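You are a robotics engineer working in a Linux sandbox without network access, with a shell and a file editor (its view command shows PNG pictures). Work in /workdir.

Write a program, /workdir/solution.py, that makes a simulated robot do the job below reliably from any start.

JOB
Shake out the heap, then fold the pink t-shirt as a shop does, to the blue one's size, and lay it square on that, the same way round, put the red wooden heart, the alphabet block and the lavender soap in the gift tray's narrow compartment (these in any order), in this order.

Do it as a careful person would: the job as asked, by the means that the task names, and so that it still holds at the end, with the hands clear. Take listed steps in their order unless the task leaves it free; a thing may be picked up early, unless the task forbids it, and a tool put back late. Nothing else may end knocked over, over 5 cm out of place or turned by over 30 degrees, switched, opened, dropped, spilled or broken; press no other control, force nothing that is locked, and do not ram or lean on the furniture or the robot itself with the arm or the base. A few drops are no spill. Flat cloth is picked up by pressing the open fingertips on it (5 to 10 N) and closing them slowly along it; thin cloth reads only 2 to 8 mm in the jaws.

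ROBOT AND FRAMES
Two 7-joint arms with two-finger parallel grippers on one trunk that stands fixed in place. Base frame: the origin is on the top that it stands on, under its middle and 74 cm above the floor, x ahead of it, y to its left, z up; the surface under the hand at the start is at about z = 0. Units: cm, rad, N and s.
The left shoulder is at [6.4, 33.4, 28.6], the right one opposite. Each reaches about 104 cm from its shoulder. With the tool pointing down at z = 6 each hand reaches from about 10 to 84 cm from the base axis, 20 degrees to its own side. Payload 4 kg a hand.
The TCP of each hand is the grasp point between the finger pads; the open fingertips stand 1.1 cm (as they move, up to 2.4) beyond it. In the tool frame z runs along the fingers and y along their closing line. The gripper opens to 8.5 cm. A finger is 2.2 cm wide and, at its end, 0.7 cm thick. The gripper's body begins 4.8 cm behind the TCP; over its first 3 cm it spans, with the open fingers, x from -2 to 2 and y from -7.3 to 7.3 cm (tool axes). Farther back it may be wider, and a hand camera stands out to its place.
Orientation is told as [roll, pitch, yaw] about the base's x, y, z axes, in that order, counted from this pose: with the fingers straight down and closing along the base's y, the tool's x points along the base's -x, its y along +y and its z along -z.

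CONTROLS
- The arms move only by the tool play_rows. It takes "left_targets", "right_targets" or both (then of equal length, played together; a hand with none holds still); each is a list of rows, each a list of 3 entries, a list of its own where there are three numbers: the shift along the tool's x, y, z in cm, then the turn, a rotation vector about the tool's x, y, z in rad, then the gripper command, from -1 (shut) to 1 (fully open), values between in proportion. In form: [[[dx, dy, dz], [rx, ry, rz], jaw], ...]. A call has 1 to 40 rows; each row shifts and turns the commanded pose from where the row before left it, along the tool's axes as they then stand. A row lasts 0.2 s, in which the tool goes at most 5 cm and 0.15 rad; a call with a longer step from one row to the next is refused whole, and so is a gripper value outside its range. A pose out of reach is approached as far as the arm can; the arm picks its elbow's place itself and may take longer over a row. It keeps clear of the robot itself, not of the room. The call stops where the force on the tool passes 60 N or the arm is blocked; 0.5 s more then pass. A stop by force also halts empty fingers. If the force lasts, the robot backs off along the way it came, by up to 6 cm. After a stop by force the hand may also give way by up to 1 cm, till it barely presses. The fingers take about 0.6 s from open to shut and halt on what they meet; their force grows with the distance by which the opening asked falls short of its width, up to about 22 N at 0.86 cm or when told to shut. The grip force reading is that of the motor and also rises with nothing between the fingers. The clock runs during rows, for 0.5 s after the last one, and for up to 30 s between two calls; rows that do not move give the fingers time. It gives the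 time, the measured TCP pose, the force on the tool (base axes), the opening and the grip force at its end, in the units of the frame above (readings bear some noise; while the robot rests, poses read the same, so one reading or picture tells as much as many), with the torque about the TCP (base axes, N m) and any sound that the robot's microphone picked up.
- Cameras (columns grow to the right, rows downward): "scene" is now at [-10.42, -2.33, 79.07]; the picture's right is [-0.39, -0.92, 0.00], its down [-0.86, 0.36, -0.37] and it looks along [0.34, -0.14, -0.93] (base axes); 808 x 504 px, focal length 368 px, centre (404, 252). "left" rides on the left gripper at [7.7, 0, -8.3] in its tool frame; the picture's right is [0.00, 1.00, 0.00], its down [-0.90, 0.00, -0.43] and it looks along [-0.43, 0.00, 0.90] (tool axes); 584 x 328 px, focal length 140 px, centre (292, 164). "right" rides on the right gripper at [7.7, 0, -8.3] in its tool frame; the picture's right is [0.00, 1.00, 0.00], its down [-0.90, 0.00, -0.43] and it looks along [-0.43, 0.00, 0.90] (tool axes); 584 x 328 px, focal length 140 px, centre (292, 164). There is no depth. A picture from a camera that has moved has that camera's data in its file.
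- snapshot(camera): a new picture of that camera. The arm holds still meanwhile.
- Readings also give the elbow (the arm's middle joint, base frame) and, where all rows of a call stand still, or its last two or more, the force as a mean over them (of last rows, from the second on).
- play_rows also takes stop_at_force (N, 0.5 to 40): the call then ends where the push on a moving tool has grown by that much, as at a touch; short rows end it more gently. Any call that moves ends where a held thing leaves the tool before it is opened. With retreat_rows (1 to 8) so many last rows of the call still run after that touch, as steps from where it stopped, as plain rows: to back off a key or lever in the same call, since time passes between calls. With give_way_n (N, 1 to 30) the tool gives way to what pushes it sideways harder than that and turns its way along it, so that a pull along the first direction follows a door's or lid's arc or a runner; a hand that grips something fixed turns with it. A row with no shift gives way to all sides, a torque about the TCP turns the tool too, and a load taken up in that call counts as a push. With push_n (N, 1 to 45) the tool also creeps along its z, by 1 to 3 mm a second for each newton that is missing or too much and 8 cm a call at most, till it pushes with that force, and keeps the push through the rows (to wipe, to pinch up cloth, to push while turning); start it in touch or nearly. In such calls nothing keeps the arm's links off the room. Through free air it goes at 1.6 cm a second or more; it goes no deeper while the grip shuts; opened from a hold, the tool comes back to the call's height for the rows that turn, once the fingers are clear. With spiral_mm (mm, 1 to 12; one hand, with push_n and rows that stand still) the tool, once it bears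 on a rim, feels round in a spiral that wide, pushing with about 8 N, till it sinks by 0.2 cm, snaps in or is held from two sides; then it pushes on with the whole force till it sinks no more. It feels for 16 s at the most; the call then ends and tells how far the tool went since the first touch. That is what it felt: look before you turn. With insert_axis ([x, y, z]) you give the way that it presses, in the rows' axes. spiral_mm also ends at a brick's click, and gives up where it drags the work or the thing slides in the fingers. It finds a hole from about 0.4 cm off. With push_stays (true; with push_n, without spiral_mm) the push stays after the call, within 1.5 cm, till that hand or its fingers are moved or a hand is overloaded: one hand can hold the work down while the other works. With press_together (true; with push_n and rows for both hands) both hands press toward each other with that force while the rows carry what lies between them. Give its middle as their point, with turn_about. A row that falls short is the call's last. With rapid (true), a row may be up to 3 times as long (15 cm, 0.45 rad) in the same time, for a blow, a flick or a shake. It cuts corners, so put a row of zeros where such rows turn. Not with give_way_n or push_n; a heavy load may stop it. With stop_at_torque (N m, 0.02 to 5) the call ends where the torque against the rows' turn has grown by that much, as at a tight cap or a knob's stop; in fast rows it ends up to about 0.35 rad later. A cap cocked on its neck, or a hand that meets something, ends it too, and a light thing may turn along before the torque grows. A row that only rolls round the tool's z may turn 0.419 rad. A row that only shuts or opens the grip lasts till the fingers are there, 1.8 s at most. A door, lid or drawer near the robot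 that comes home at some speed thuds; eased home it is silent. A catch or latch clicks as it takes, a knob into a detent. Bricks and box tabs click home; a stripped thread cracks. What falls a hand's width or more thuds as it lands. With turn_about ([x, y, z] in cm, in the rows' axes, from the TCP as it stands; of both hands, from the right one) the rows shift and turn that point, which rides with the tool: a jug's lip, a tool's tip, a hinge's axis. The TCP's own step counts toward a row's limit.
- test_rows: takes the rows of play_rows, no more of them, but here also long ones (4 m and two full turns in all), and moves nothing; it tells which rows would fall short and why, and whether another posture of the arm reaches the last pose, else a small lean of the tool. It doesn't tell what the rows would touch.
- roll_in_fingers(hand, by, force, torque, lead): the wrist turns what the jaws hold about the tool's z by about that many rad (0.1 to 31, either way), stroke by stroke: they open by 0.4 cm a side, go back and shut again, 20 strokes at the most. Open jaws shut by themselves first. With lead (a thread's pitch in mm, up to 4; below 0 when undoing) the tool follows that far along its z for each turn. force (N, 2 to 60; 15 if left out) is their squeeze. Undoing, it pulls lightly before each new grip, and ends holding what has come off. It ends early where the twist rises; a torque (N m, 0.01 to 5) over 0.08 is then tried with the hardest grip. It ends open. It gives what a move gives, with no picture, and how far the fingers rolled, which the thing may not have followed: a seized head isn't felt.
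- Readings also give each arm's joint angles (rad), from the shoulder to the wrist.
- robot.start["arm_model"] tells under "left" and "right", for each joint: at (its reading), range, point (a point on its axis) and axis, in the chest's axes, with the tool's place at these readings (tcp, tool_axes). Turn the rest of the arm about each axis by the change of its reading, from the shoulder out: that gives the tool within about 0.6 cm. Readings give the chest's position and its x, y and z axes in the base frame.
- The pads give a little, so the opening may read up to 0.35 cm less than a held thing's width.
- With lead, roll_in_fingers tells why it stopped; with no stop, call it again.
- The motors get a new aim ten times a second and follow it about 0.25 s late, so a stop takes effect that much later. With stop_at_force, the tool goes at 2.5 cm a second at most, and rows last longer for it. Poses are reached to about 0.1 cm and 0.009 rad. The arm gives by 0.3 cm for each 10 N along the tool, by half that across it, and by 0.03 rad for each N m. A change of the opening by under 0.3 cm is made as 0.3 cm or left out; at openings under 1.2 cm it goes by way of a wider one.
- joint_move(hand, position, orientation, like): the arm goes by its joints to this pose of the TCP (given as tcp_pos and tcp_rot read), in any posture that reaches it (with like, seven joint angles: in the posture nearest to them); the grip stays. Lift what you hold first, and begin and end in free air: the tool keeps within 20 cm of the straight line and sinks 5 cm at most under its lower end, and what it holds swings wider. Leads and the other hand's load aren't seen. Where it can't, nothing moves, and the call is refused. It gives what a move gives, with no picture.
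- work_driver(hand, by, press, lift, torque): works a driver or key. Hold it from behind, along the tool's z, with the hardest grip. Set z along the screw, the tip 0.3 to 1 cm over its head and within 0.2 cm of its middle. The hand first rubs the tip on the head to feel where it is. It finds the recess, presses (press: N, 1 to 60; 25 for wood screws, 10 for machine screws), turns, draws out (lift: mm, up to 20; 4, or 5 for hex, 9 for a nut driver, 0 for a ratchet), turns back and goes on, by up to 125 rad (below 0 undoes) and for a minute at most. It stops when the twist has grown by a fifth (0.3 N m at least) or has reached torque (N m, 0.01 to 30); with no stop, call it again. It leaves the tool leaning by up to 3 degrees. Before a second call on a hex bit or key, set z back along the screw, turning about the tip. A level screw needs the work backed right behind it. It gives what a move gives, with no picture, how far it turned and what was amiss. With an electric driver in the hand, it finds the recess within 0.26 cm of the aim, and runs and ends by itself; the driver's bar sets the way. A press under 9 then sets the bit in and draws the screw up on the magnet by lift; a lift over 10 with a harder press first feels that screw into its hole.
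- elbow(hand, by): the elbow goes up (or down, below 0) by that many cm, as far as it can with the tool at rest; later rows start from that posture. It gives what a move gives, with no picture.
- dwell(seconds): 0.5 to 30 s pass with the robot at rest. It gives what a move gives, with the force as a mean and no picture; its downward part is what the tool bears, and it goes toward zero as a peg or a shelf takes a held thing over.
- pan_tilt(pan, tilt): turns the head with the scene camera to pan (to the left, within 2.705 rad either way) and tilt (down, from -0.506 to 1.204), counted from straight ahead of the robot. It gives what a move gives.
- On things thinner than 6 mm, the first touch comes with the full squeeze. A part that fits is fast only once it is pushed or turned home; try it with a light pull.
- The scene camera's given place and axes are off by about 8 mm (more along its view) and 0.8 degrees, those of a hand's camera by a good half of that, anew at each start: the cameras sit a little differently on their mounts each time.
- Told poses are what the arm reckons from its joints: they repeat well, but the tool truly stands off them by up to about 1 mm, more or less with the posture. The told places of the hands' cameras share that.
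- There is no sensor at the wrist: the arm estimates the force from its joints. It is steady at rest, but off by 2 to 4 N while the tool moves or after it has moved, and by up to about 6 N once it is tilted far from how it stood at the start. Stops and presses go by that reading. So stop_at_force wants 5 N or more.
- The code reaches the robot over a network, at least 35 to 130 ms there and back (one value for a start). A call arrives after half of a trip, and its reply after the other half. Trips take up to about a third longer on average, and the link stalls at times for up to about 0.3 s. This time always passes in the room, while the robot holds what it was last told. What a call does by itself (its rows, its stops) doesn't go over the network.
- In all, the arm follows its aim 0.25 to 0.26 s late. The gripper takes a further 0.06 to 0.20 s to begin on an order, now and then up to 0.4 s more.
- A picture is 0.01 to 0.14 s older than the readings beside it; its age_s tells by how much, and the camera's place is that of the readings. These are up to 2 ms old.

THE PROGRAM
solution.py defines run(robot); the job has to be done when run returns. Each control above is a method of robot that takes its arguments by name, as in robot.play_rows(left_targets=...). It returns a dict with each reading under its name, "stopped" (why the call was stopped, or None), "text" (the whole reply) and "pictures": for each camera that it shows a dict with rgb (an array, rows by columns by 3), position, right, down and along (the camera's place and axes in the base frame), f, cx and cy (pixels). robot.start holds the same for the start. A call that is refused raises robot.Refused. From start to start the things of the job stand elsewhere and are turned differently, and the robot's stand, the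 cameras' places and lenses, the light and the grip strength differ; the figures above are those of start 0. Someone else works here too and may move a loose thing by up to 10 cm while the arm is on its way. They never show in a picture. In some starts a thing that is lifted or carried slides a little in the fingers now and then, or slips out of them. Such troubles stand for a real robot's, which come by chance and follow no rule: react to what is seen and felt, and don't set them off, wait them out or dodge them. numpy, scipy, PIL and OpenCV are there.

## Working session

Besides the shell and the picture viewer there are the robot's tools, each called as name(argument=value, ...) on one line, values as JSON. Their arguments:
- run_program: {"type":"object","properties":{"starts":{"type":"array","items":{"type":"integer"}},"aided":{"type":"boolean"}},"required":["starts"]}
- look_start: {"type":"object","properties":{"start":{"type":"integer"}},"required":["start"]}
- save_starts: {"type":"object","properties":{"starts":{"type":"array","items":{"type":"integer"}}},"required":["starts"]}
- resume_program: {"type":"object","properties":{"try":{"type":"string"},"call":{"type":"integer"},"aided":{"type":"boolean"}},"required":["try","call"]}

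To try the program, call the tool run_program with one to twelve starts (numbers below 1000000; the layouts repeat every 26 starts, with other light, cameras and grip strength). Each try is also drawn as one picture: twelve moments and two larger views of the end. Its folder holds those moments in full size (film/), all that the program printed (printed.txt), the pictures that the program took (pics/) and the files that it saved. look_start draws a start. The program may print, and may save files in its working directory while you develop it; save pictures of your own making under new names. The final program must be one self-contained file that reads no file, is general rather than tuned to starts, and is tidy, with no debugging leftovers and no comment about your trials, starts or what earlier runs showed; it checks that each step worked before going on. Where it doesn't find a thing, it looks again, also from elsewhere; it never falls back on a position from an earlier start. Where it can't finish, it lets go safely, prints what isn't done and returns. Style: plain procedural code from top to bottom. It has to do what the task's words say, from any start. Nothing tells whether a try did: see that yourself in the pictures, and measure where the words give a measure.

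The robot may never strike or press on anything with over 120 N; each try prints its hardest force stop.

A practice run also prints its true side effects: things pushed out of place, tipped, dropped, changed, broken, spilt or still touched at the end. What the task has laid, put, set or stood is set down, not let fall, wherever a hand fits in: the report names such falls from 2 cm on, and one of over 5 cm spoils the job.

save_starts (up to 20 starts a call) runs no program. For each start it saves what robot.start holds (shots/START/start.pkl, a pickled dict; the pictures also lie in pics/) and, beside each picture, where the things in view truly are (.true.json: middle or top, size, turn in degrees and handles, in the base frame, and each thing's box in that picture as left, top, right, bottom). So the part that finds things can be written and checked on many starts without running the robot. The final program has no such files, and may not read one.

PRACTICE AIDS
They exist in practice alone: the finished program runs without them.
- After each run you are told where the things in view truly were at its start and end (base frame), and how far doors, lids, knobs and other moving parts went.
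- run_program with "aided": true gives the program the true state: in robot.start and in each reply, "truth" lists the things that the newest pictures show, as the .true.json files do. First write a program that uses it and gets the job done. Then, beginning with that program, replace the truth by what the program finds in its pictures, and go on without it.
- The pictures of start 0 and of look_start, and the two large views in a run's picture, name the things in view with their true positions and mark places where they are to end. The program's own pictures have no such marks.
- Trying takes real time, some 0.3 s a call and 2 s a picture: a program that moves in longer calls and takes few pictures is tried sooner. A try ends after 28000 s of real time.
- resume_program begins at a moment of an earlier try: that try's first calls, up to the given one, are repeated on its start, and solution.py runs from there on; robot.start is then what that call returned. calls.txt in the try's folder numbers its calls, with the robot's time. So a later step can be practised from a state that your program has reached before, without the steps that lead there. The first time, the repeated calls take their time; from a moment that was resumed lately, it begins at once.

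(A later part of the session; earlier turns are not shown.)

```bash
cd /workdir; ls runs | tail -30; for s in 167 160; do echo "== $s"; cat runs/044_start$s/log.txt | cut -c1-220 | head -120; done
```

```text
042_start137
042_start139
042_start141
042_start142
042_start145
042_start146
042_start149
042_start150
043_start208
043_start209
043_start210
043_start211
043_start212
043_start213
043_start214
043_start215
043_start216
043_start217
043_start218
043_start219
044_start156
044_start158
044_start159
044_start160
044_start162
044_start165
044_start166
044_start167
044_start172
044_start182
== 167
[12 20] camera mm left [-2.2 -0.3  2. ]
[12 20] camera mm right [ 1.3 -0.3  4.3]
[17 25] search block [ 44.7 -24.3] [ 44.7 -24.2   1.1] 0.2 {'name': 'alphabet block', 'centre': [44.8, -24.2, 2.6], 'size': [3.6, 3.6, 3.6], 'yaw': -27.0, 'tilt': 0, 'foot_top_z': [0.8, 4.4]}
[17 25] item block left [ 44.7 -24.2   1.5   2.7   0.    0.    0. ] [28.2 45.   1.5  3.   0.   0.   0. ] 0.02
[19 28] tray [39.1 37.5 -0.1] 0.14 {'name': "gift tray's narrow compartment", 'top': [27.5, 38.9, 0.5], 'size': [22.0, 7.4], 'yaw': 85.0}
[19 28] item block left [ 44.7 -24.2   1.5   2.7   0.    0.    0. ] [27.9 44.9  1.5  3.1  0.   0.   0. ] 0.02
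[23 36] near block [ 44.6 -24.1   1.1] {'name': 'alphabet block', 'centre': [44.8, -24.2, 2.6], 'size': [3.6, 3.6, 3.6], 'yaw': -27.0, 'tilt': 0, 'foot_top_z': [0.8, 4.4]}
[26 42] took l:[ 44.7 -24.1   1. ] F[-0.1  1.  -1.2] o3.6 j3 -0.19 r:[ 42.  -51.2  29.9] F[1.  1.1 0.5] o4.05 j3 0.17
[29 50] DROPPED block [13.4  0. ] [16.2 -2.4] z 1.8
[31 53] search block [ 44.7 -24.3] None 0.03 {'name': 'alphabet block', 'centre': [23.6, 22.5, 1.8], 'size': [3.6, 3.6, 3.6], 'yaw': -2.0, 'tilt': 0, 'foot_top_z': [0.0, 3.6]}
[33 56] search block [ 50.3 -16. ] None 0.03 {'name': 'alphabet block', 'centre': [23.6, 22.5, 1.8], 'size': [3.6, 3.6, 3.6], 'yaw': -2.0, 'tilt': 0, 'foot_top_z': [0.0, 3.6]}
[35 58] search block [ 39.2 -32.6] None 0.03 {'name': 'alphabet block', 'centre': [23.6, 22.5, 1.8], 'size': [3.6, 3.6, 3.6], 'yaw': -2.0, 'tilt': 0, 'foot_top_z': [0.0, 3.6]}
[37 62] search block [27.4 38.5] [25.4 26.4  1.5] 0.12 {'name': 'alphabet block', 'centre': [23.6, 22.5, 1.8], 'size': [3.6, 3.6, 3.6], 'yaw': -2.0, 'tilt': 0, 'foot_top_z': [0.0, 3.6]}
[37 62] item block left [25.4 26.4  1.5  3.1  0.   0.   0. ] [27.9 44.9  1.5  3.1  0.   0.   0. ] 0.12
[39 65] tray [39.1 37.5 -0.1] 0.14 {'name': "gift tray's narrow compartment", 'top': [27.5, 38.9, 0.5], 'size': [22.0, 7.4], 'yaw': 85.0}
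[39 65] item block left [25.4 26.4  1.5  3.1  0.   0.   0. ] [27.9 44.9  1.5  3.1  0.   0.   0. ] 0.12
[43 69] near block [26.1 22.7  0.1] {'name': 'alphabet block', 'centre': [23.6, 22.5, 1.8], 'size': [3.6, 3.6, 3.6], 'yaw': -2.0, 'tilt': 0, 'foot_top_z': [0.0, 3.6]}
[45 71] near block [24.9 22.7  1.4] {'name': 'alphabet block', 'centre': [23.6, 22.5, 1.8], 'size': [3.6, 3.6, 3.6], 'yaw': -2.0, 'tilt': 0, 'foot_top_z': [0.0, 3.6]}
[47 72] near block [23.9 23.   1.5] {'name': 'alphabet block', 'centre': [23.6, 22.5, 1.8], 'size': [3.6, 3.6, 3.6], 'yaw': -2.0, 'tilt': 0, 'foot_top_z': [0.0, 3.6]}
[47 72] TROUBLE putting the bloc the block is not where it was
[47 72] at l:[20.5 26.8 12. ] F[-0.3  1.2 -2. ] o6.4 j3 -0.30 r:[ 41.9 -15.   30.1] F[ 1.   0.7 -0.1] o4.0 j3 -0.14
[53 80] search block [ 44.7 -24.3] None 0.03 {'name': 'alphabet block', 'centre': [23.6, 22.5, 1.8], 'size': [3.6, 3.6, 3.6], 'yaw': -2.0, 'tilt': 0, 'foot_top_z': [0.0, 3.6]}
[55 83] search block [ 50.3 -16. ] None 0.03 {'name': 'alphabet block', 'centre': [23.6, 22.5, 1.8], 'size': [3.6, 3.6, 3.6], 'yaw': -2.0, 'tilt': 0, 'foot_top_z': [0.0, 3.6]}
[57 86] search block [ 39.2 -32.6] None 0.03 {'name': 'alphabet block', 'centre': [23.6, 22.5, 1.8], 'size': [3.6, 3.6, 3.6], 'yaw': -2.0, 'tilt': 0, 'foot_top_z': [0.0, 3.6]}
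[59 89] search block [27.4 38.5] [25.5 26.4  1.4] 0.11 {'name': 'alphabet block', 'centre': [23.6, 22.5, 1.8], 'size': [3.6, 3.6, 3.6], 'yaw': -2.0, 'tilt': 0, 'foot_top_z': [0.0, 3.6]}
[59 89] item block left [25.5 26.4  1.5  3.   0.   0.   0. ] [27.9 44.9  1.5  3.1  0.   0.   0. ] 0.15
[61 92] tray [39.1 37.5 -0.1] 0.14 {'name': "gift tray's narrow compartment", 'top': [27.5, 38.9, 0.5], 'size': [22.0, 7.4], 'yaw': 85.0}
[61 92] item block left [25.5 26.4  1.5  3.   0.   0.   0. ] [27.9 44.9  1.5  3.1  0.   0.   0. ] 0.15
[65 95] near block [26.1 22.7  0.2] {'name': 'alphabet block', 'centre': [23.6, 22.5, 1.8], 'size': [3.6, 3.6, 3.6], 'yaw': -2.0, 'tilt': 0, 'foot_top_z': [0.0, 3.6]}
[67 97] near block [26.7 22.7  0. ] {'name': 'alphabet block', 'centre': [23.6, 22.5, 1.8], 'size': [3.6, 3.6, 3.6], 'yaw': -2.0, 'tilt': 0, 'foot_top_z': [0.0, 3.6]}
[69 98] near block [23.9 22.9  1.5] {'name': 'alphabet block', 'centre': [23.6, 22.5, 1.8], 'size': [3.6, 3.6, 3.6], 'yaw': -2.0, 'tilt': 0, 'foot_top_z': [0.0, 3.6]}
[69 98] TROUBLE putting the bloc the block is not where it was
[69 98] at l:[20.5 27.2 12. ] F[-0.6  0.5 -0.5] o6.47 j3 -0.31 r:[ 42.  -15.   30.1] F[ 0.8  0.8 -2.1] o4.0 j3 -0.17
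[75 106] search block [ 44.7 -24.3] None 0.03 {'name': 'alphabet block', 'centre': [23.6, 22.5, 1.8], 'size': [3.6, 3.6, 3.6], 'yaw': -2.0, 'tilt': 0, 'foot_top_z': [0.0, 3.6]}
[77 108] search block [ 50.3 -16. ] None 0.03 {'name': 'alphabet block', 'centre': [23.6, 22.5, 1.8], 'size': [3.6, 3.6, 3.6], 'yaw': -2.0, 'tilt': 0, 'foot_top_z': [0.0, 3.6]}
[79 111] search block [ 39.2 -32.6] None 0.03 {'name': 'alphabet block', 'centre': [23.6, 22.5, 1.8], 'size': [3.6, 3.6, 3.6], 'yaw': -2.0, 'tilt': 0, 'foot_top_z': [0.0, 3.6]}
[81 114] search block [27.4 38.5] [25.3 26.4  1.5] 0.11 {'name': 'alphabet block', 'centre': [23.6, 22.5, 1.8], 'size': [3.6, 3.6, 3.6], 'yaw': -2.0, 'tilt': 0, 'foot_top_z': [0.0, 3.6]}
[81 114] item block left [25.3 26.4  1.5  3.1  0.   0.   0. ] [27.9 44.9  1.5  3.1  0.   0.   0. ] 0.12
[83 117] tray [39.1 37.5 -0.1] 0.14 {'name': "gift tray's narrow compartment", 'top': [27.5, 38.9, 0.5], 'size': [22.0, 7.4], 'yaw': 85.0}
[83 117] item block left [25.3 26.4  1.5  3.1  0.   0.   0. ] [27.9 44.9  1.5  3.1  0.   0.   0. ] 0.12
[87 121] near block [26.2 22.8  0. ] {'name': 'alphabet block', 'centre': [23.6, 22.5, 1.8], 'size': [3.6, 3.6, 3.6], 'yaw': -2.0, 'tilt': 0, 'foot_top_z': [0.0, 3.6]}
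[89 122] near block [24.5 22.4  0.4] {'name': 'alphabet block', 'centre': [23.6, 22.5, 1.8], 'size': [3.6, 3.6, 3.6], 'yaw': -2.0, 'tilt': 0, 'foot_top_z': [0.0, 3.6]}
[91 124] near block [23.9 23.   1.5] {'name': 'alphabet block', 'centre': [23.6, 22.5, 1.8], 'size': [3.6, 3.6, 3.6], 'yaw': -2.0, 'tilt': 0, 'foot_top_z': [0.0, 3.6]}
[91 124] TROUBLE putting the bloc the block is not where it was
[91 124] at l:[20.2 26.8 12. ] F[-0.2  1.2 -1.9] o6.4 j3 -0.29 r:[ 42. -15.  30.] F[0.4 0.1 0.9] o4.0 j3 -0.20
[97 132] search block [ 44.7 -24.3] None 0.03 {'name': 'alphabet block', 'centre': [23.6, 22.5, 1.8], 'size': [3.6, 3.6, 3.6], 'yaw': -2.0, 'tilt': 0, 'foot_top_z': [0.0, 3.6]}
[99 134] search block [ 50.3 -16. ] None 0.03 {'name': 'alphabet block', 'centre': [23.6, 22.5, 1.8], 'size': [3.6, 3.6, 3.6], 'yaw': -2.0, 'tilt': 0, 'foot_top_z': [0.0, 3.6]}
[101 136] search block [ 39.2 -32.6] None 0.03 {'name': 'alphabet block', 'centre': [23.6, 22.5, 1.8], 'size': [3.6, 3.6, 3.6], 'yaw': -2.0, 'tilt': 0, 'foot_top_z': [0.0, 3.6]}
[103 140] search block [27.3 38.5] [25.5 26.4  1.4] 0.11 {'name': 'alphabet block', 'centre': [23.6, 22.5, 1.8], 'size': [3.6, 3.6, 3.6], 'yaw': -2.0, 'tilt': 0, 'foot_top_z': [0.0, 3.6]}
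[103 140] item block left [25.5 26.4  1.5  3.   0.   0.   0. ] [27.9 44.9  1.5  3.1  0.   0.   0. ] 0.15
[105 142] tray [39.1 37.5 -0.1] 0.14 {'name': "gift tray's narrow compartment", 'top': [27.5, 38.9, 0.5], 'size': [22.0, 7.4], 'yaw': 85.0}
[105 142] item block left [25.5 26.4  1.5  3.   0.   0.   0. ] [27.9 44.9  1.5  3.1  0.   0.   0. ] 0.15
[109 148] near block [26.  22.7  0.2] {'name': 'alphabet block', 'centre': [23.6, 22.5, 1.8], 'size': [3.6, 3.6, 3.6], 'yaw': -2.0, 'tilt': 0, 'foot_top_z': [0.0, 3.6]}
[111 149] near block [26.7 22.7  0. ] {'name': 'alphabet block', 'centre': [23.6, 22.5, 1.8], 'size': [3.6, 3.6, 3.6], 'yaw': -2.0, 'tilt': 0, 'foot_top_z': [0.0, 3.6]}
[113 151] near block [24.  22.8  1.4] {'name': 'alphabet block', 'centre': [23.6, 22.5, 1.8], 'size': [3.6, 3.6, 3.6], 'yaw': -2.0, 'tilt': 0, 'foot_top_z': [0.0, 3.6]}
[113 151] TROUBLE putting the bloc the block is not where it was
[113 151] at l:[20.5 27.2 12. ] F[-1.4  0.6 -1.8] o6.45 j3 -0.31 r:[ 42. -15.  30.] F[ 1.9 -0.1 -0.2] o4.0 j3 -0.22
[119 158] search block [ 44.7 -24.3] None 0.03 {'name': 'alphabet block', 'centre': [23.6, 22.5, 1.8], 'size': [3.6, 3.6, 3.6], 'yaw': -2.0, 'tilt': 0, 'foot_top_z': [0.0, 3.6]}
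[121 160] search block [ 50.3 -16. ] None 0.03 {'name': 'alphabet block', 'centre': [23.6, 22.5, 1.8], 'size': [3.6, 3.6, 3.6], 'yaw': -2.0, 'tilt': 0, 'foot_top_z': [0.0, 3.6]}
[123 163] search block [ 39.2 -32.6] None 0.03 {'name': 'alphabet block', 'centre': [23.6, 22.5, 1.8], 'size': [3.6, 3.6, 3.6], 'yaw': -2.0, 'tilt': 0, 'foot_top_z': [0.0, 3.6]}
[125 167] search block [27.3 38.5] [25.4 26.5  1.4] 0.11 {'name': 'alphabet block', 'centre': [23.6, 22.5, 1.8], 'size': [3.6, 3.6, 3.6], 'yaw': -2.0, 'tilt': 0, 'foot_top_z': [0.0, 3.6]}
[125 167] item block left [25.4 26.5  1.5  3.   0.   0.   0. ] [27.9 44.9  1.5  3.1  0.   0.   0. ] 0.16
[127 169] tray [39.1 37.5 -0.1] 0.14 {'name': "gift tray's narrow compartment", 'top': [27.5, 38.9, 0.5], 'size': [22.0, 7.4], 'yaw': 85.0}
[127 169] item block left [25.4 26.5  1.5  3.   0.   0.   0. ] [27.9 44.9  1.5  3.1  0.   0.   0. ] 0.16
[131 174] near block [26.  22.6  0.4] {'name': 'alphabet block', 'centre': [23.6, 22.5, 1.8], 'size': [3.6, 3.6, 3.6], 'yaw': -2.0, 'tilt': 0, 'foot_top_z': [0.0, 3.6]}
[133 175] near block [26.7 22.7  0. ] {'name': 'alphabet block', 'centre': [23.6, 22.5, 1.8], 'size': [3.6, 3.6, 3.6], 'yaw': -2.0, 'tilt': 0, 'foot_top_z': [0.0, 3.6]}
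[135 176] near block [23.9 22.9  1.5] {'name': 'alphabet block', 'centre': [23.6, 22.5, 1.8], 'size': [3.6, 3.6, 3.6], 'yaw': -2.0, 'tilt': 0, 'foot_top_z': [0.0, 3.6]}
[135 176] TROUBLE putting the bloc the block is not where it was
[135 176] at l:[20.3 27.3 12. ] F[-0.7  0.6 -1.2] o6.47 j3 -0.31 r:[ 42.1 -15.   30. ] F[-0.1  1.3 -1. ] o4.0 j3 -0.27
[141 184] search block [ 44.7 -24.3] None 0.03 {'name': 'alphabet block', 'centre': [23.6, 22.5, 1.8], 'size': [3.6, 3.6, 3.6], 'yaw': -2.0, 'tilt': 0, 'foot_top_z': [0.0, 3.6]}
[143 186] search block [ 50.3 -16. ] None 0.03 {'name': 'alphabet block', 'centre': [23.6, 22.5, 1.8], 'size': [3.6, 3.6, 3.6], 'yaw': -2.0, 'tilt': 0, 'foot_top_z': [0.0, 3.6]}
[145 189] search block [ 39.2 -32.6] None 0.03 {'name': 'alphabet block', 'centre': [23.6, 22.5, 1.8], 'size': [3.6, 3.6, 3.6], 'yaw': -2.0, 'tilt': 0, 'foot_top_z': [0.0, 3.6]}
[147 193] search block [27.3 38.5] [25.5 26.4  1.5] 0.12 {'name': 'alphabet block', 'centre': [23.6, 22.5, 1.8], 'size': [3.6, 3.6, 3.6], 'yaw': -2.0, 'tilt': 0, 'foot_top_z': [0.0, 3.6]}
[147 193] item block left [25.5 26.4  1.5  3.1  0.   0.   0. ] [27.9 44.9  1.5  3.1  0.   0.   0. ] 0.11
[149 195] tray [39.1 37.5 -0.1] 0.14 {'name': "gift tray's narrow compartment", 'top': [27.5, 38.9, 0.5], 'size': [22.0, 7.4], 'yaw': 85.0}
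[149 195] item block left [25.5 26.4  1.5  3.1  0.   0.   0. ] [27.9 44.9  1.5  3.1  0.   0.   0. ] 0.11
[153 199] near block [26.2 22.8  0. ] {'name': 'alphabet block', 'centre': [23.6, 22.5, 1.8], 'size': [3.6, 3.6, 3.6], 'yaw': -2.0, 'tilt': 0, 'foot_top_z': [0.0, 3.6]}
[155 201] near block [24.5 22.4  0.4] {'name': 'alphabet block', 'centre': [23.6, 22.5, 1.8], 'size': [3.6, 3.6, 3.6], 'yaw': -2.0, 'tilt': 0, 'foot_top_z': [0.0, 3.6]}
[157 202] near block [23.9 22.9  1.5] {'name': 'alphabet block', 'centre': [23.6, 22.5, 1.8], 'size': [3.6, 3.6, 3.6], 'yaw': -2.0, 'tilt': 0, 'foot_top_z': [0.0, 3.6]}
[157 202] TROUBLE putting the bloc the block is not where it was
[157 202] at l:[20.4 26.7 12. ] F[-0.3  1.9  0.1] o6.4 j3 -0.34 r:[ 42. -15.  30.] F[ 1.  -0.1 -1. ] o4.0 j3 -0.29
[163 210] search soap [ 44.7 -24.3] [ 48.9 -17.9   0.9] 0.11 {'name': 'lavender soap', 'centre': [48.9, -17.8, 1.9], 'size': [5.0, 3.6, 2.2], 'yaw': -38.0, 'tilt': 0, 'foot_top_z': [0.8, 3.0]}
[163 210] item soap left [ 48.9 -17.9   1.5   2.5   0.    0.    0. ] [27.9 44.9  1.5  3.1  0.   0.   0. ] 0.02
[165 213] tray [39.1 37.5 -0.1] 0.14 {'name': "gift tray's narrow compartment", 'top': [27.5, 38.9, 0.5], 'size': [22.0, 7.4], 'yaw': 85.0}
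[165 213] item soap left [ 48.9 -17.9   1.5   2.5   0.    0.    0. ] [27.9 44.9  1.5  3.1  0.   0.   0. ] 0.02
[169 221] near soap [ 48.5 -17.5   0.9] {'name': 'lavender soap', 'centre': [48.9, -17.8, 1.9], 'size': [5.0, 3.6, 2.2], 'yaw': -38.0, 'tilt': 0, 'foot_top_z': [0.8, 3.0]}
[172 228] took l:[ 48.4 -17.5   1. ] F[ 0.7  0.2 -0.4] o3.6 j3 -0.38 r:[ 42.1 -44.8  30. ] F[ 1.2  0.9 -0.2] o4.05 j3 -0.03
[175 237] DROPPED soap [ 3.  -1.6] [ 3.1 -0.9] z 1.6
[177 241] search soap [ 44.7 -24.3] None 0.11 {'name': 'lavender soap', 'centre': [26.2, 35.5, 1.6], 'size': [5.0, 3.6, 2.2], 'yaw': -7.0, 'tilt': 0, 'foot_top_z': [0.5, 2.7]}
[179 243] search soap [ 50.3 -16. ] None 0.11 {'name': 'lavender soap', 'centre': [26.2, 35.5, 1.6], 'size': [5.0, 3.6, 2.2], 'yaw': -7.0, 'tilt': 0, 'foot_top_z': [0.5, 2.7]}
[181 246] search soap [ 39.2 -32.6] None 0.11 {'name': 'lavender soap', 'centre': [26.2, 35.5, 1.6], 'size': [5.0, 3.6, 2.2], 'yaw': -7.0, 'tilt': 0, 'foot_top_z': [0.5, 2.7]}
[183 248] search soap [27.4 38.5] [26.  35.4  1.4] 0.11 {'name': 'lavender soap', 'centre': [26.2, 35.5, 1.6], 'size': [5.0, 3.6, 2.2], 'yaw': -7.0, 'tilt': 0, 'foot_top_z': [0.5, 2.7]}
[183 248] item soap left [26.  35.4  1.5  3.   0.   0.   0. ] [27.9 44.9  1.5  3.1  0.   0.   0. ] 0.14
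[185 251] tray [38.9 37.5 -0.1] 0.15 {'name': "gift tray's narrow compartment", 'top': [27.5, 38.9, 0.5], 'size': [22.0, 7.4], 'yaw': 85.0}
[185 251] LYING soap [ 3.2 -0.9] {'name': 'lavender soap', 'centre': [26.2, 35.5, 1.6], 'size': [5.0, 3.6, 2.2], 'yaw': -7.0, 'tilt': 0, 'foot_top_z': [0.5, 2.7]}
[187 254] search heart [ 44.7 -24.3] [ 40.5 -30.4   1.6] 0.11 {'name': 'red wooden heart', 'centre': [40.5, -30.6, 1.7], 'size': [4.7, 4.0, 1.8], 'yaw': -33.0, 'tilt': 0, 'foot_top_z': [0.8, 2.6]}
[187 254] item heart right [ 40.5 -30.4   1.5   3.1   0.    0.    0. ] [27.8 45.4  1.5  3.1  0.   0.   0. ] 0.21
[189 259] tray [39.1 37.8 -0.1] 0.16 {'name': "gift tray's narrow compartment", 'top': [27.5, 38.9, 0.5], 'size': [22.0, 7.4], 'yaw': 85.0}
[189 259] item heart right [ 40.5 -30.4   1.5   3.1   0.    0.    0. ] [28.1 45.9  1.5  3.   0.   0.   0. ] 0.21
[193 267] near heart [ 40.6 -30.4   1.6] {'name': 'red wooden heart', 'centre': [40.5, -30.6, 1.7], 'size': [4.7, 4.0, 1.8], 'yaw': -33.0, 'tilt': 0, 'foot_top_z': [0.8, 2.6]}
[196 273] took l:[42.  59.3 30. ] F[ 0.5  1.4 -0.2] o4.0 j3 -0.19 r:[ 40.6 -30.5   1. ] F[ 0.7  2.  -0.6] o4.2 j3 -0.13
[199 282] DROPPED heart [13.4 -1.6] [12.9 -1.3] z 2.0
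[201 286] search heart [ 44.7 -24.3] None 0.11 {'name': 'red wooden heart', 'centre': [24.8, 26.2, 2.0], 'size': [4.7, 4.0, 1.8], 'yaw': -9.0, 'tilt': 90, 'foot_top_z': [0.0, 4.0]}
< truncated lines 136-146 >
...oden heart', 'centre': [28.7, 46.1, 2.5], 'size': [4.7, 4.0, 1.8], 'yaw': -95.0, 'tilt': 90, 'foot_top_z': [0.5, 4.5]}
[225 326] LYING heart [-7.1  0.1] {'name': 'red wooden heart', 'centre': [28.7, 46.1, 2.5], 'size': [4.7, 4.0, 1.8], 'yaw': -95.0, 'tilt': 90, 'foot_top_z': [0.5, 4.5]}
== 160
[12 22] camera mm left [-4.3 -6.8  8.1]
[12 22] camera mm right [-1.3  3.  -2.5]
[17 27] search block [ 32.3 -25.3] [ 31.9 -25.5   1.4] 0.19 {'name': 'alphabet block', 'centre': [32.0, -25.6, 2.6], 'size': [3.6, 3.6, 3.6], 'yaw': -9.0, 'tilt': 0, 'foot_top_z': [0.8, 4.4]}
[17 27] item block left [ 31.9 -25.5   1.5   1.4   0.    0.    0. ] [28.7 46.   1.5  3.   0.   0.   0. ] 0.03
[19 30] tray [38.9 37.5 -0.2] 0.12 {'name': "gift tray's narrow compartment", 'top': [27.2, 39.5, 0.5], 'size': [22.0, 7.4], 'yaw': 80.0}
[19 30] item block left [ 31.9 -25.5   1.5   1.4   0.    0.    0. ] [28.4 46.   1.5  3.   0.   0.   0. ] 0.03
[23 39] near block [ 32.2 -25.4   1.4] {'name': 'alphabet block', 'centre': [32.0, -25.6, 2.6], 'size': [3.6, 3.6, 3.6], 'yaw': -9.0, 'tilt': 0, 'foot_top_z': [0.8, 4.4]}
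[26 45] took l:[ 32.2 -25.4   1. ] F[-2.1  1.1  0.8] o3.6 j3 -0.46 r:[ 41.9 -52.3  29.9] F[ 0.5 -0.5 -0.4] o3.95 j3 0.14
[29 54] DROPPED block [ 8.8 -1.6] [ 8.9 -1.4] z 2.3
[31 58] search block [ 32.3 -25.3] None 0.03 {'name': 'alphabet block', 'centre': [24.4, 31.0, 2.3], 'size': [3.6, 3.6, 3.6], 'yaw': 74.0, 'tilt': 0, 'foot_top_z': [0.5, 4.1]}
[33 60] search block [ 34.7 -15.6] None 0.03 {'name': 'alphabet block', 'centre': [24.4, 31.0, 2.3], 'size': [3.6, 3.6, 3.6], 'yaw': 74.0, 'tilt': 0, 'foot_top_z': [0.5, 4.1]}
[35 63] search block [ 29.8 -35. ] None 0.03 {'name': 'alphabet block', 'centre': [24.4, 31.0, 2.3], 'size': [3.6, 3.6, 3.6], 'yaw': 74.0, 'tilt': 0, 'foot_top_z': [0.5, 4.1]}
[37 66] search block [27.3 39.6] [27.5 48.8  0.1] 0.04 {'name': 'alphabet block', 'centre': [24.4, 31.0, 2.3], 'size': [3.6, 3.6, 3.6], 'yaw': 74.0, 'tilt': 0, 'foot_top_z': [0.5, 4.1]}
[37 66] item block left [27.5 48.8  1.5  3.2  0.   0.   0. ] [28.4 46.   1.5  3.   0.   0.   0. ] 0.02
[39 69] tray [38.9 37.5 -0.2] 0.13 {'name': "gift tray's narrow compartment", 'top': [27.2, 39.5, 0.5], 'size': [22.0, 7.4], 'yaw': 80.0}
[39 69] LYING block [-9.1 -1.4] {'name': 'alphabet block', 'centre': [24.4, 31.0, 2.3], 'size': [3.6, 3.6, 3.6], 'yaw': 74.0, 'tilt': 0, 'foot_top_z': [0.5, 4.1]}
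[41 72] search soap [ 32.3 -25.3] [ 33.8 -18.    1.2] 0.04 {'name': 'lavender soap', 'centre': [33.9, -18.2, 1.9], 'size': [5.0, 3.6, 2.2], 'yaw': -20.0, 'tilt': 0, 'foot_top_z': [0.8, 3.0]}
[41 72] item soap left [ 33.8 -18.    1.5   2.8   0.    0.    0. ] [27.7 42.   1.5  3.   0.   0.   0. ] 0.05
[43 75] tray [38.9 37.5 -0.2] 0.12 {'name': "gift tray's narrow compartment", 'top': [27.2, 39.5, 0.5], 'size': [22.0, 7.4], 'yaw': 80.0}
[43 75] item soap left [ 33.8 -18.    1.5   2.8   0.    0.    0. ] [27.7 42.   1.5  3.   0.   0.   0. ] 0.05
[47 82] near soap [ 33.  -17.5   1.2] {'name': 'lavender soap', 'centre': [33.9, -18.2, 1.9], 'size': [5.0, 3.6, 2.2], 'yaw': -20.0, 'tilt': 0, 'foot_top_z': [0.8, 3.0]}
[50 88] took l:[ 33.1 -17.5   1.1] F[ 0.3  1.4 -0.2] o3.6 j3 -0.32 r:[ 42.  -44.9  29.9] F[0.4 0.9 1.1] o4.05 j3 0.11
[53 96] DROPPED soap [11.  -1.6] [13.1 -0.5] z 1.8
[55 100] search soap [ 32.3 -25.3] None 0.04 {'name': 'lavender soap', 'centre': [24.5, 26.7, 1.8], 'size': [5.0, 3.6, 2.2], 'yaw': -9.0, 'tilt': 90, 'foot_top_z': [0.0, 3.6]}
[57 102] search soap [ 34.7 -15.6] None 0.04 {'name': 'lavender soap', 'centre': [24.5, 26.7, 1.8], 'size': [5.0, 3.6, 2.2], 'yaw': -9.0, 'tilt': 90, 'foot_top_z': [0.0, 3.6]}
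[59 104] search soap [ 29.8 -35. ] None 0.04 {'name': 'lavender soap', 'centre': [24.5, 26.7, 1.8], 'size': [5.0, 3.6, 2.2], 'yaw': -9.0, 'tilt': 90, 'foot_top_z': [0.0, 3.6]}
[61 107] search soap [27.3 39.5] None 0.04 {'name': 'lavender soap', 'centre': [24.5, 26.7, 1.8], 'size': [5.0, 3.6, 2.2], 'yaw': -9.0, 'tilt': 90, 'foot_top_z': [0.0, 3.6]}
[63 109] search soap [28.9 17.9] [23.8 27.3  1.4] 0.04 {'name': 'lavender soap', 'centre': [24.5, 26.7, 1.8], 'size': [5.0, 3.6, 2.2], 'yaw': -9.0, 'tilt': 90, 'foot_top_z': [0.0, 3.6]}
[63 109] item soap right [23.8 27.3  1.5  3.   0.   0.   0. ] [27.7 42.   1.5  3.   0.   0.   0. ] 0.18
[65 113] tray [39.  37.7 -0.2] 0.14 {'name': "gift tray's narrow compartment", 'top': [27.2, 39.5, 0.5], 'size': [22.0, 7.4], 'yaw': 80.0}
[65 113] item soap right [23.8 27.3  1.5  3.   0.   0.   0. ] [27.8 42.1  1.5  3.   0.   0.   0. ] 0.19
[69 117] near soap [24.6 26.7  1.6] {'name': 'lavender soap', 'centre': [24.5, 26.7, 1.8], 'size': [5.0, 3.6, 2.2], 'yaw': -9.0, 'tilt': 90, 'foot_top_z': [0.0, 3.6]}
[72 122] STOP stopped in row 5 (right hand): the force on the tool passed its limit at 60 N (the readings are from after the stop); the commanded pose is now the measured one
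[72 122] SHORT 0.87 [('left', array([15. , 43.8, 68.3]), [-0.83, 0.34, -0.3, 1.4, 0.1, 1.41, 0.53], array([42.1, 58.9, 30. ])), ('right', array([19.6, -0.8, 51.9]), [1.19, 0.98, -0.18, 1.1, 0.17, 1.05, -1.49], array([24.
left_tcp_pos: [42.06, 58.94, 32.36]
left_tcp_rot: [0.002, 0.0, -3.138]
left_contact_force: [-2.4, -0.4, 0.2]
left_mean force: [-2.35, -0.45, 0.2]
left_moment: [0.05, -0.33, 0.03]
left_opening: 4.0
left_gripper_force: 0.1
left_joint angles: [-0.833, 0.344, -0.298, 1.401, 0.099, 1.412, 0.
[72 122] TROUBLE putting the soap stopped in row 5 (right hand): the force on the tool passed its limit at 60 N (the readings are from after the stop); the commanded pose is now the measured one
[72 122] at l:[42.1 58.9 30. ] F[-2.4 -0.4  0.2] o4.0 j3 -0.30 r:[24.7 27.   3.6] F[0.7 0.8 2.2] o0.12 j3 -0.18
[79 133] search soap [ 32.3 -25.3] None 0.04 {'name': 'lavender soap', 'centre': [24.5, 26.8, 1.8], 'size': [5.0, 3.6, 2.2], 'yaw': -9.0, 'tilt': 90, 'foot_top_z': [0.0, 3.6]}
[81 135] search soap [ 34.7 -15.6] None 0.04 {'name': 'lavender soap', 'centre': [24.5, 26.8, 1.8], 'size': [5.0, 3.6, 2.2], 'yaw': -9.0, 'tilt': 90, 'foot_top_z': [0.0, 3.6]}
[83 137] search soap [ 29.8 -35. ] None 0.04 {'name': 'lavender soap', 'centre': [24.5, 26.8, 1.8], 'size': [5.0, 3.6, 2.2], 'yaw': -9.0, 'tilt': 90, 'foot_top_z': [0.0, 3.6]}
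[85 140] search soap [27.4 39.7] None 0.04 {'name': 'lavender soap', 'centre': [24.5, 26.8, 1.8], 'size': [5.0, 3.6, 2.2], 'yaw': -9.0, 'tilt': 90, 'foot_top_z': [0.0, 3.6]}
[87 143] search soap [29. 18.] [23.8 27.4  1.6] 0.04 {'name': 'lavender soap', 'centre': [24.5, 26.8, 1.8], 'size': [5.0, 3.6, 2.2], 'yaw': -9.0, 'tilt': 90, 'foot_top_z': [0.0, 3.6]}
[87 143] item soap left [23.8 27.4  1.5  3.1  0.   0.   0. ] [27.8 42.1  1.5  3.   0.   0.   0. ] 0.14
[89 146] tray [38.8 37.3 -0.2] 0.13 {'name': "gift tray's narrow compartment", 'top': [27.1, 39.2, 0.5], 'size': [22.0, 7.4], 'yaw': 81.0}
[89 146] item soap left [23.8 27.4  1.5  3.1  0.   0.   0. ] [27.6 41.7  1.5  3.   0.   0.   0. ] 0.14
[93 150] near soap [23.8 26.8  1.5] {'name': 'lavender soap', 'centre': [24.5, 26.8, 1.8], 'size': [5.0, 3.6, 2.2], 'yaw': -9.0, 'tilt': 90, 'foot_top_z': [0.0, 3.6]}
[95 153] SHORT 0.86 [('left', array([25.2, 35.5, 66. ]), [-0.1, 0.48, -0.45, 2.44, 0.32, 0.48, -0.64], array([23.8, 26.9,  3.7])), ('right', array([ 15.1, -30.3,  69.6]), [0.35, 0.23, -0.14, 1.54, 0.04, 1.37, -0.5], arra
left_tcp_pos: [24.26, 26.86, 6.0]
left_tcp_rot: [-0.011, -0.208, -3.14]
left_contact_force: [-2.7, 0.1, 1.9]
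left_moment: [0.07, -0.34, 0.03]
left_opening: 6.45
left_gripper_force: 0.3
left_joint angles: [-0.098, 0.483, -0.454, 2.445, 0.325, 0.478, -0.637]
left_elbow: [25.19, 35.49, 66.
[95 153] TROUBLE putting the soap stopped in row 1 (left hand): the force on the tool changed by as much as was asked; the commanded pose now lies on the row's line, as far along as the tool got
[95 153] at l:[23.8 26.9  3.7] F[-2.7  0.1  1.9] o6.45 j3 -0.45 r:[ 41.9 -15.   30. ] F[-0.1 -0.5 -0.3] o4.05 j3 -0.14
[101 162] search soap [ 32.3 -25.3] None 0.04 {'name': 'lavender soap', 'centre': [24.5, 26.8, 1.8], 'size': [5.0, 3.6, 2.2], 'yaw': -9.0, 'tilt': 90, 'foot_top_z': [0.0, 3.6]}
[103 164] search soap [ 34.7 -15.6] None 0.04 {'name': 'lavender soap', 'centre': [24.5, 26.8, 1.8], 'size': [5.0, 3.6, 2.2], 'yaw': -9.0, 'tilt': 90, 'foot_top_z': [0.0, 3.6]}
[105 167] search soap [ 29.8 -35. ] None 0.04 {'name': 'lavender soap', 'centre': [24.5, 26.8, 1.8], 'size': [5.0, 3.6, 2.2], 'yaw': -9.0, 'tilt': 90, 'foot_top_z': [0.0, 3.6]}
[107 170] search soap [27.2 39.3] None 0.04 {'name': 'lavender soap', 'centre': [24.5, 26.8, 1.8], 'size': [5.0, 3.6, 2.2], 'yaw': -9.0, 'tilt': 90, 'foot_top_z': [0.0, 3.6]}
[109 173] search soap [28.9 17.8] [23.8 27.4  1.4] 0.04 {'name': 'lavender soap', 'centre': [24.5, 26.8, 1.8], 'size': [5.0, 3.6, 2.2], 'yaw': -9.0, 'tilt': 90, 'foot_top_z': [0.0, 3.6]}
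[109 173] item soap right [23.8 27.4  1.5  3.   0.   0.   0. ] [27.6 41.7  1.5  3.   0.   0.   0. ] 0.18
[111 177] tray [39.  37.5 -0.2] 0.15 {'name': "gift tray's narrow compartment", 'top': [27.1, 39.2, 0.5], 'size': [22.0, 7.4], 'yaw': 81.0}
[111 177] item soap right [23.8 27.4  1.5  3.   0.   0.   0. ] [27.7 41.8  1.5  3.   0.   0.   0. ] 0.18
[115 181] near soap [24.7 26.7  1.4] {'name': 'lavender soap', 'centre': [24.5, 26.8, 1.8], 'size': [5.0, 3.6, 2.2], 'yaw': -9.0, 'tilt': 90, 'foot_top_z': [0.0, 3.6]}
[118 197] took l:[42.  58.9 30.1] F[-1.5  1.1 -0.5] o3.95 j3 -0.15 r:[24.6 26.5  2.6] F[-2.1  0.5  6.4] o2.12 j3 -0.16
[119 198] STOP stopped in row 3 (right hand): the held thing left the tool; the commanded pose is now the measured one
[119 198] SHORT 0.92 [('left', array([15.7, 42.3, 68.5]), [-0.72, 0.33, -0.15, 1.41, 0.06, 1.4, 0.57], array([42. , 58.9, 30. ])), ('right', array([19.4, -0.8, 52.2]), [1.19, 0.98, -0.17, 1.07, 0.15, 1.1, -1.48], array([
left_tcp_pos: [42.03, 58.86, 32.44]
left_tcp_rot: [-0.007, -0.002, -3.138]
left_contact_force: [-1.6, 0.9, -0.8]
left_moment: [-0.25, -0.32, -0.01]
left_opening: 3.95
left_gripper_force: 0.1
left_joint angles: [-0.724, 0.326, -0.148, 1.412, 0.056, 1.405, 0.572]
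left_elbow: [15.71, 42.29
[119 198] TROUBLE putting the soap stopped in row 3 (right hand): the held thing left the tool; the commanded pose is now the measured one
[119 198] at l:[42.  58.9 30. ] F[-1.6  0.9 -0.8] o3.95 j3 -0.15 r:[24.7 26.8  4.8] F[-1.1  1.4  0.4] o0.0 j3 -0.17
[125 207] search soap [ 32.3 -25.3] None 0.04 {'name': 'lavender soap', 'centre': [24.4, 26.2, 1.8], 'size': [5.0, 3.6, 2.2], 'yaw': -9.0, 'tilt': 90, 'foot_top_z': [0.0, 3.6]}
[127 210] search soap [ 34.7 -15.6] None 0.04 {'name': 'lavender soap', 'centre': [24.4, 26.2, 1.8], 'size': [5.0, 3.6, 2.2], 'yaw': -9.0, 'tilt': 90, 'foot_top_z': [0.0, 3.6]}
[129 212] search soap [ 29.8 -35. ] None 0.04 {'name': 'lavender soap', 'centre': [24.4, 26.2, 1.8], 'size': [5.0, 3.6, 2.2], 'yaw': -9.0, 'tilt': 90, 'foot_top_z': [0.0, 3.6]}
[131 216] search soap [27.3 39.3] None 0.04 {'name': 'lavender soap', 'centre': [24.4, 26.2, 1.8], 'size': [5.0, 3.6, 2.2], 'yaw': -9.0, 'tilt': 90, 'foot_top_z': [0.0, 3.6]}
[133 219] search soap [28.9 17.8] [23.7 26.8  1.4] 0.04 {'name': 'lavender soap', 'centre': [24.4, 26.2, 1.8], 'size': [5.0, 3.6, 2.2], 'yaw': -9.0, 'tilt': 90, 'foot_top_z': [0.0, 3.6]}
[133 219] item soap right [23.7 26.8  1.5  3.   0.   0.   0. ] [27.7 41.8  1.5  3.   0.   0.   0. ] 0.18
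[135 223] tray [39.  37.7 -0.2] 0.14 {'name': "gift tray's narrow compartment", 'top': [27.1, 39.4, 0.5], 'size': [22.0, 7.4], 'yaw': 81.0}
[135 223] item soap right [23.7 26.8  1.5  4.6  0.   0.   0. ] [27.8 42.   1.5  3.   0.   0.   0. ] 0.16
[139 228] near soap [24.7 25.7  1.6] {'name': 'lavender soap', 'centre': [24.4, 26.2, 1.8], 'size': [5.0, 3.6, 2.2], 'yaw': -9.0, 'tilt': 90, 'foot_top_z': [0.0, 3.6]}
[142 234] took l:[42.  59.1 30. ] F[-1.1  0.  -1.2] o3.95 j3 -0.13 r:[24.7 25.8  0.2] F[-1.2 -0.2  2.1] o5.0 j3 -0.39
[146 242] set down l:[42.  59.1 30. ] F[-1.1  0.  -1.2] o3.95 j3 -0.13 r:[27.8 42.1  1.2] F[ 0.5 -0.9  5.1] o5.0 j3 -0.09
[149 247] tray [38.9 37.6 -0.2] 0.14 {'name': "gift tray's narrow compartment", 'top': [27.1, 39.4, 0.5], 'size': [22.0, 7.4], 'yaw': 81.0}
[151 251] search soap [27.8 42. ] [27.6 41.4 -0.1] 0.04 {'name': 'lavender soap', 'centre': [28.1, 41.6, 2.3], 'size': [5.0, 3.6, 2.2], 'yaw': -99.0, 'tilt': 90, 'foot_top_z': [0.5, 4.1]}
[151 251] LYING soap [-1.9  0.1] {'name': 'lavender soap', 'centre': [28.1, 41.6, 2.3], 'size': [5.0, 3.6, 2.2], 'yaw': -99.0, 'tilt': 90, 'foot_top_z': [0.5, 4.1]}
[153 254] search heart [ 32.3 -25.3] [ 30.1 -32.7   1.6] 0.04 {'name': 'red wooden heart', 'centre': [30.0, -33.1, 1.7], 'size': [4.7, 4.0, 1.8], 'yaw': -15.0, 'tilt': 0, 'foot_top_z': [0.8, 2.6]}
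[153 254] item heart right [ 30.1 -32.7   1.5   3.1   0.    0.    0. ] [26.4 34.7  1.5  3.   0.   0.   0. ] 0.06
[155 259] tray [39.  37.7 -0.2] 0.16 {'name': "gift tray's narrow compartment", 'top': [27.1, 39.4, 0.5], 'size': [22.0, 7.4], 'yaw': 81.0}
[155 259] item heart right [ 30.1 -32.7   1.5   3.1   0.    0.    0. ] [26.5 34.7  1.5  3.   0.   0.   0. ] 0.06
[159 266] near heart [ 30.  -32.8   1.6] {'name': 'red wooden heart', 'centre': [30.0, -33.1, 1.7], 'size': [4.7, 4.0, 1.8], 'yaw': -15.0, 'tilt': 0, 'foot_top_z': [0.8, 2.6]}
[162 271] took l:[42. 59. 30.] F[-2.2  1.1 -0.3] o4.0 j3 -0.12 r:[ 30.  -32.8   1. ] F[1.5 0.3 0.1] o4.25 j3 -0.01
[165 281] DROPPED heart [9.6 0. ] [10.1  1.4] z 3.9
[167 285] search heart [ 32.3 -25.3] None 0.04 {'name': 'red wooden heart', 'centre': [27.0, 29.5, 3.9], 'size': [4.7, 4.0, 1.8], 'yaw': -36.0, 'tilt': 56, 'foot_top_z': [1.0, 6.7]}
[169 287] search heart [ 34.7 -15.6] None 0.04 {'name': 'red wooden heart', 'centre': [27.0, 29.5, 3.9], 'size': [4.7, 4.0, 1.8], 'yaw': -36.0, 'tilt': 56, 'foot_top_z': [1.0, 6.7]}
[171 289] search heart [ 29.8 -35. ] None 0.04 {'name': 'red wooden heart', 'centre': [27.0, 29.5, 3.9], 'size': [4.7, 4.0, 1.8], 'yaw': -36.0, 'tilt': 56, 'foot_top_z': [1.0, 6.7]}
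[173 293] search heart [27.3 39.6] [26.1 28.6  1.8] 0.04 {'name': 'red wooden heart', 'centre': [27.0, 29.5, 3.9], 'size': [4.7, 4.0, 1.8], 'yaw': -36.0, 'tilt': 56, 'foot_top_z': [1.0, 6.7]}
[173 293] item heart right [26.1 28.6  1.5  3.3  0.   0.   0. ] [26.5 34.7  1.5  3.   0.   0.   0. ] 0.07
[175 298] tray [39.  37.6 -0.2] 0.15 {'name': "gift tray's narrow compartment", 'top': [27.1, 39.4, 0.5], 'size': [22.0, 7.4], 'yaw': 81.0}
[175 298] item heart right [26.1 28.6  1.5  3.3  0.   0.   0. ] [26.6 34.6  1.5  3.   0.   0.   0. ] 0.06
[179 302] near heart [26.3 29.7  1.6] {'name': 'red wooden heart', 'centre': [27.0, 29.5, 3.9], 'size': [4.7, 4.0, 1.8], 'yaw': -36.0, 'tilt': 56, 'foot_top_z': [1.0, 6.7]}
[182 317] SHORT 1.31 [('left', array([15.9, 42.3, 68.4]), [-0.71, 0.33, -0.12, 1.4, 0.04, 1.41, 0.59], array([42., 59., 30.])), ('right', array([16.5,  2.1, 49.2]), [1.3, 1.06, 0.11, 0.9, -0.11, 1.17, -1.0], array([26.5,
left_tcp_pos: [42.01, 58.97, 32.43]
left_tcp_rot: [0.003, 0.002, -3.14]
left_contact_force: [-2.2, 1.4, 0.1]
left_mean force: [-2.21, 1.3, -0.05]
```

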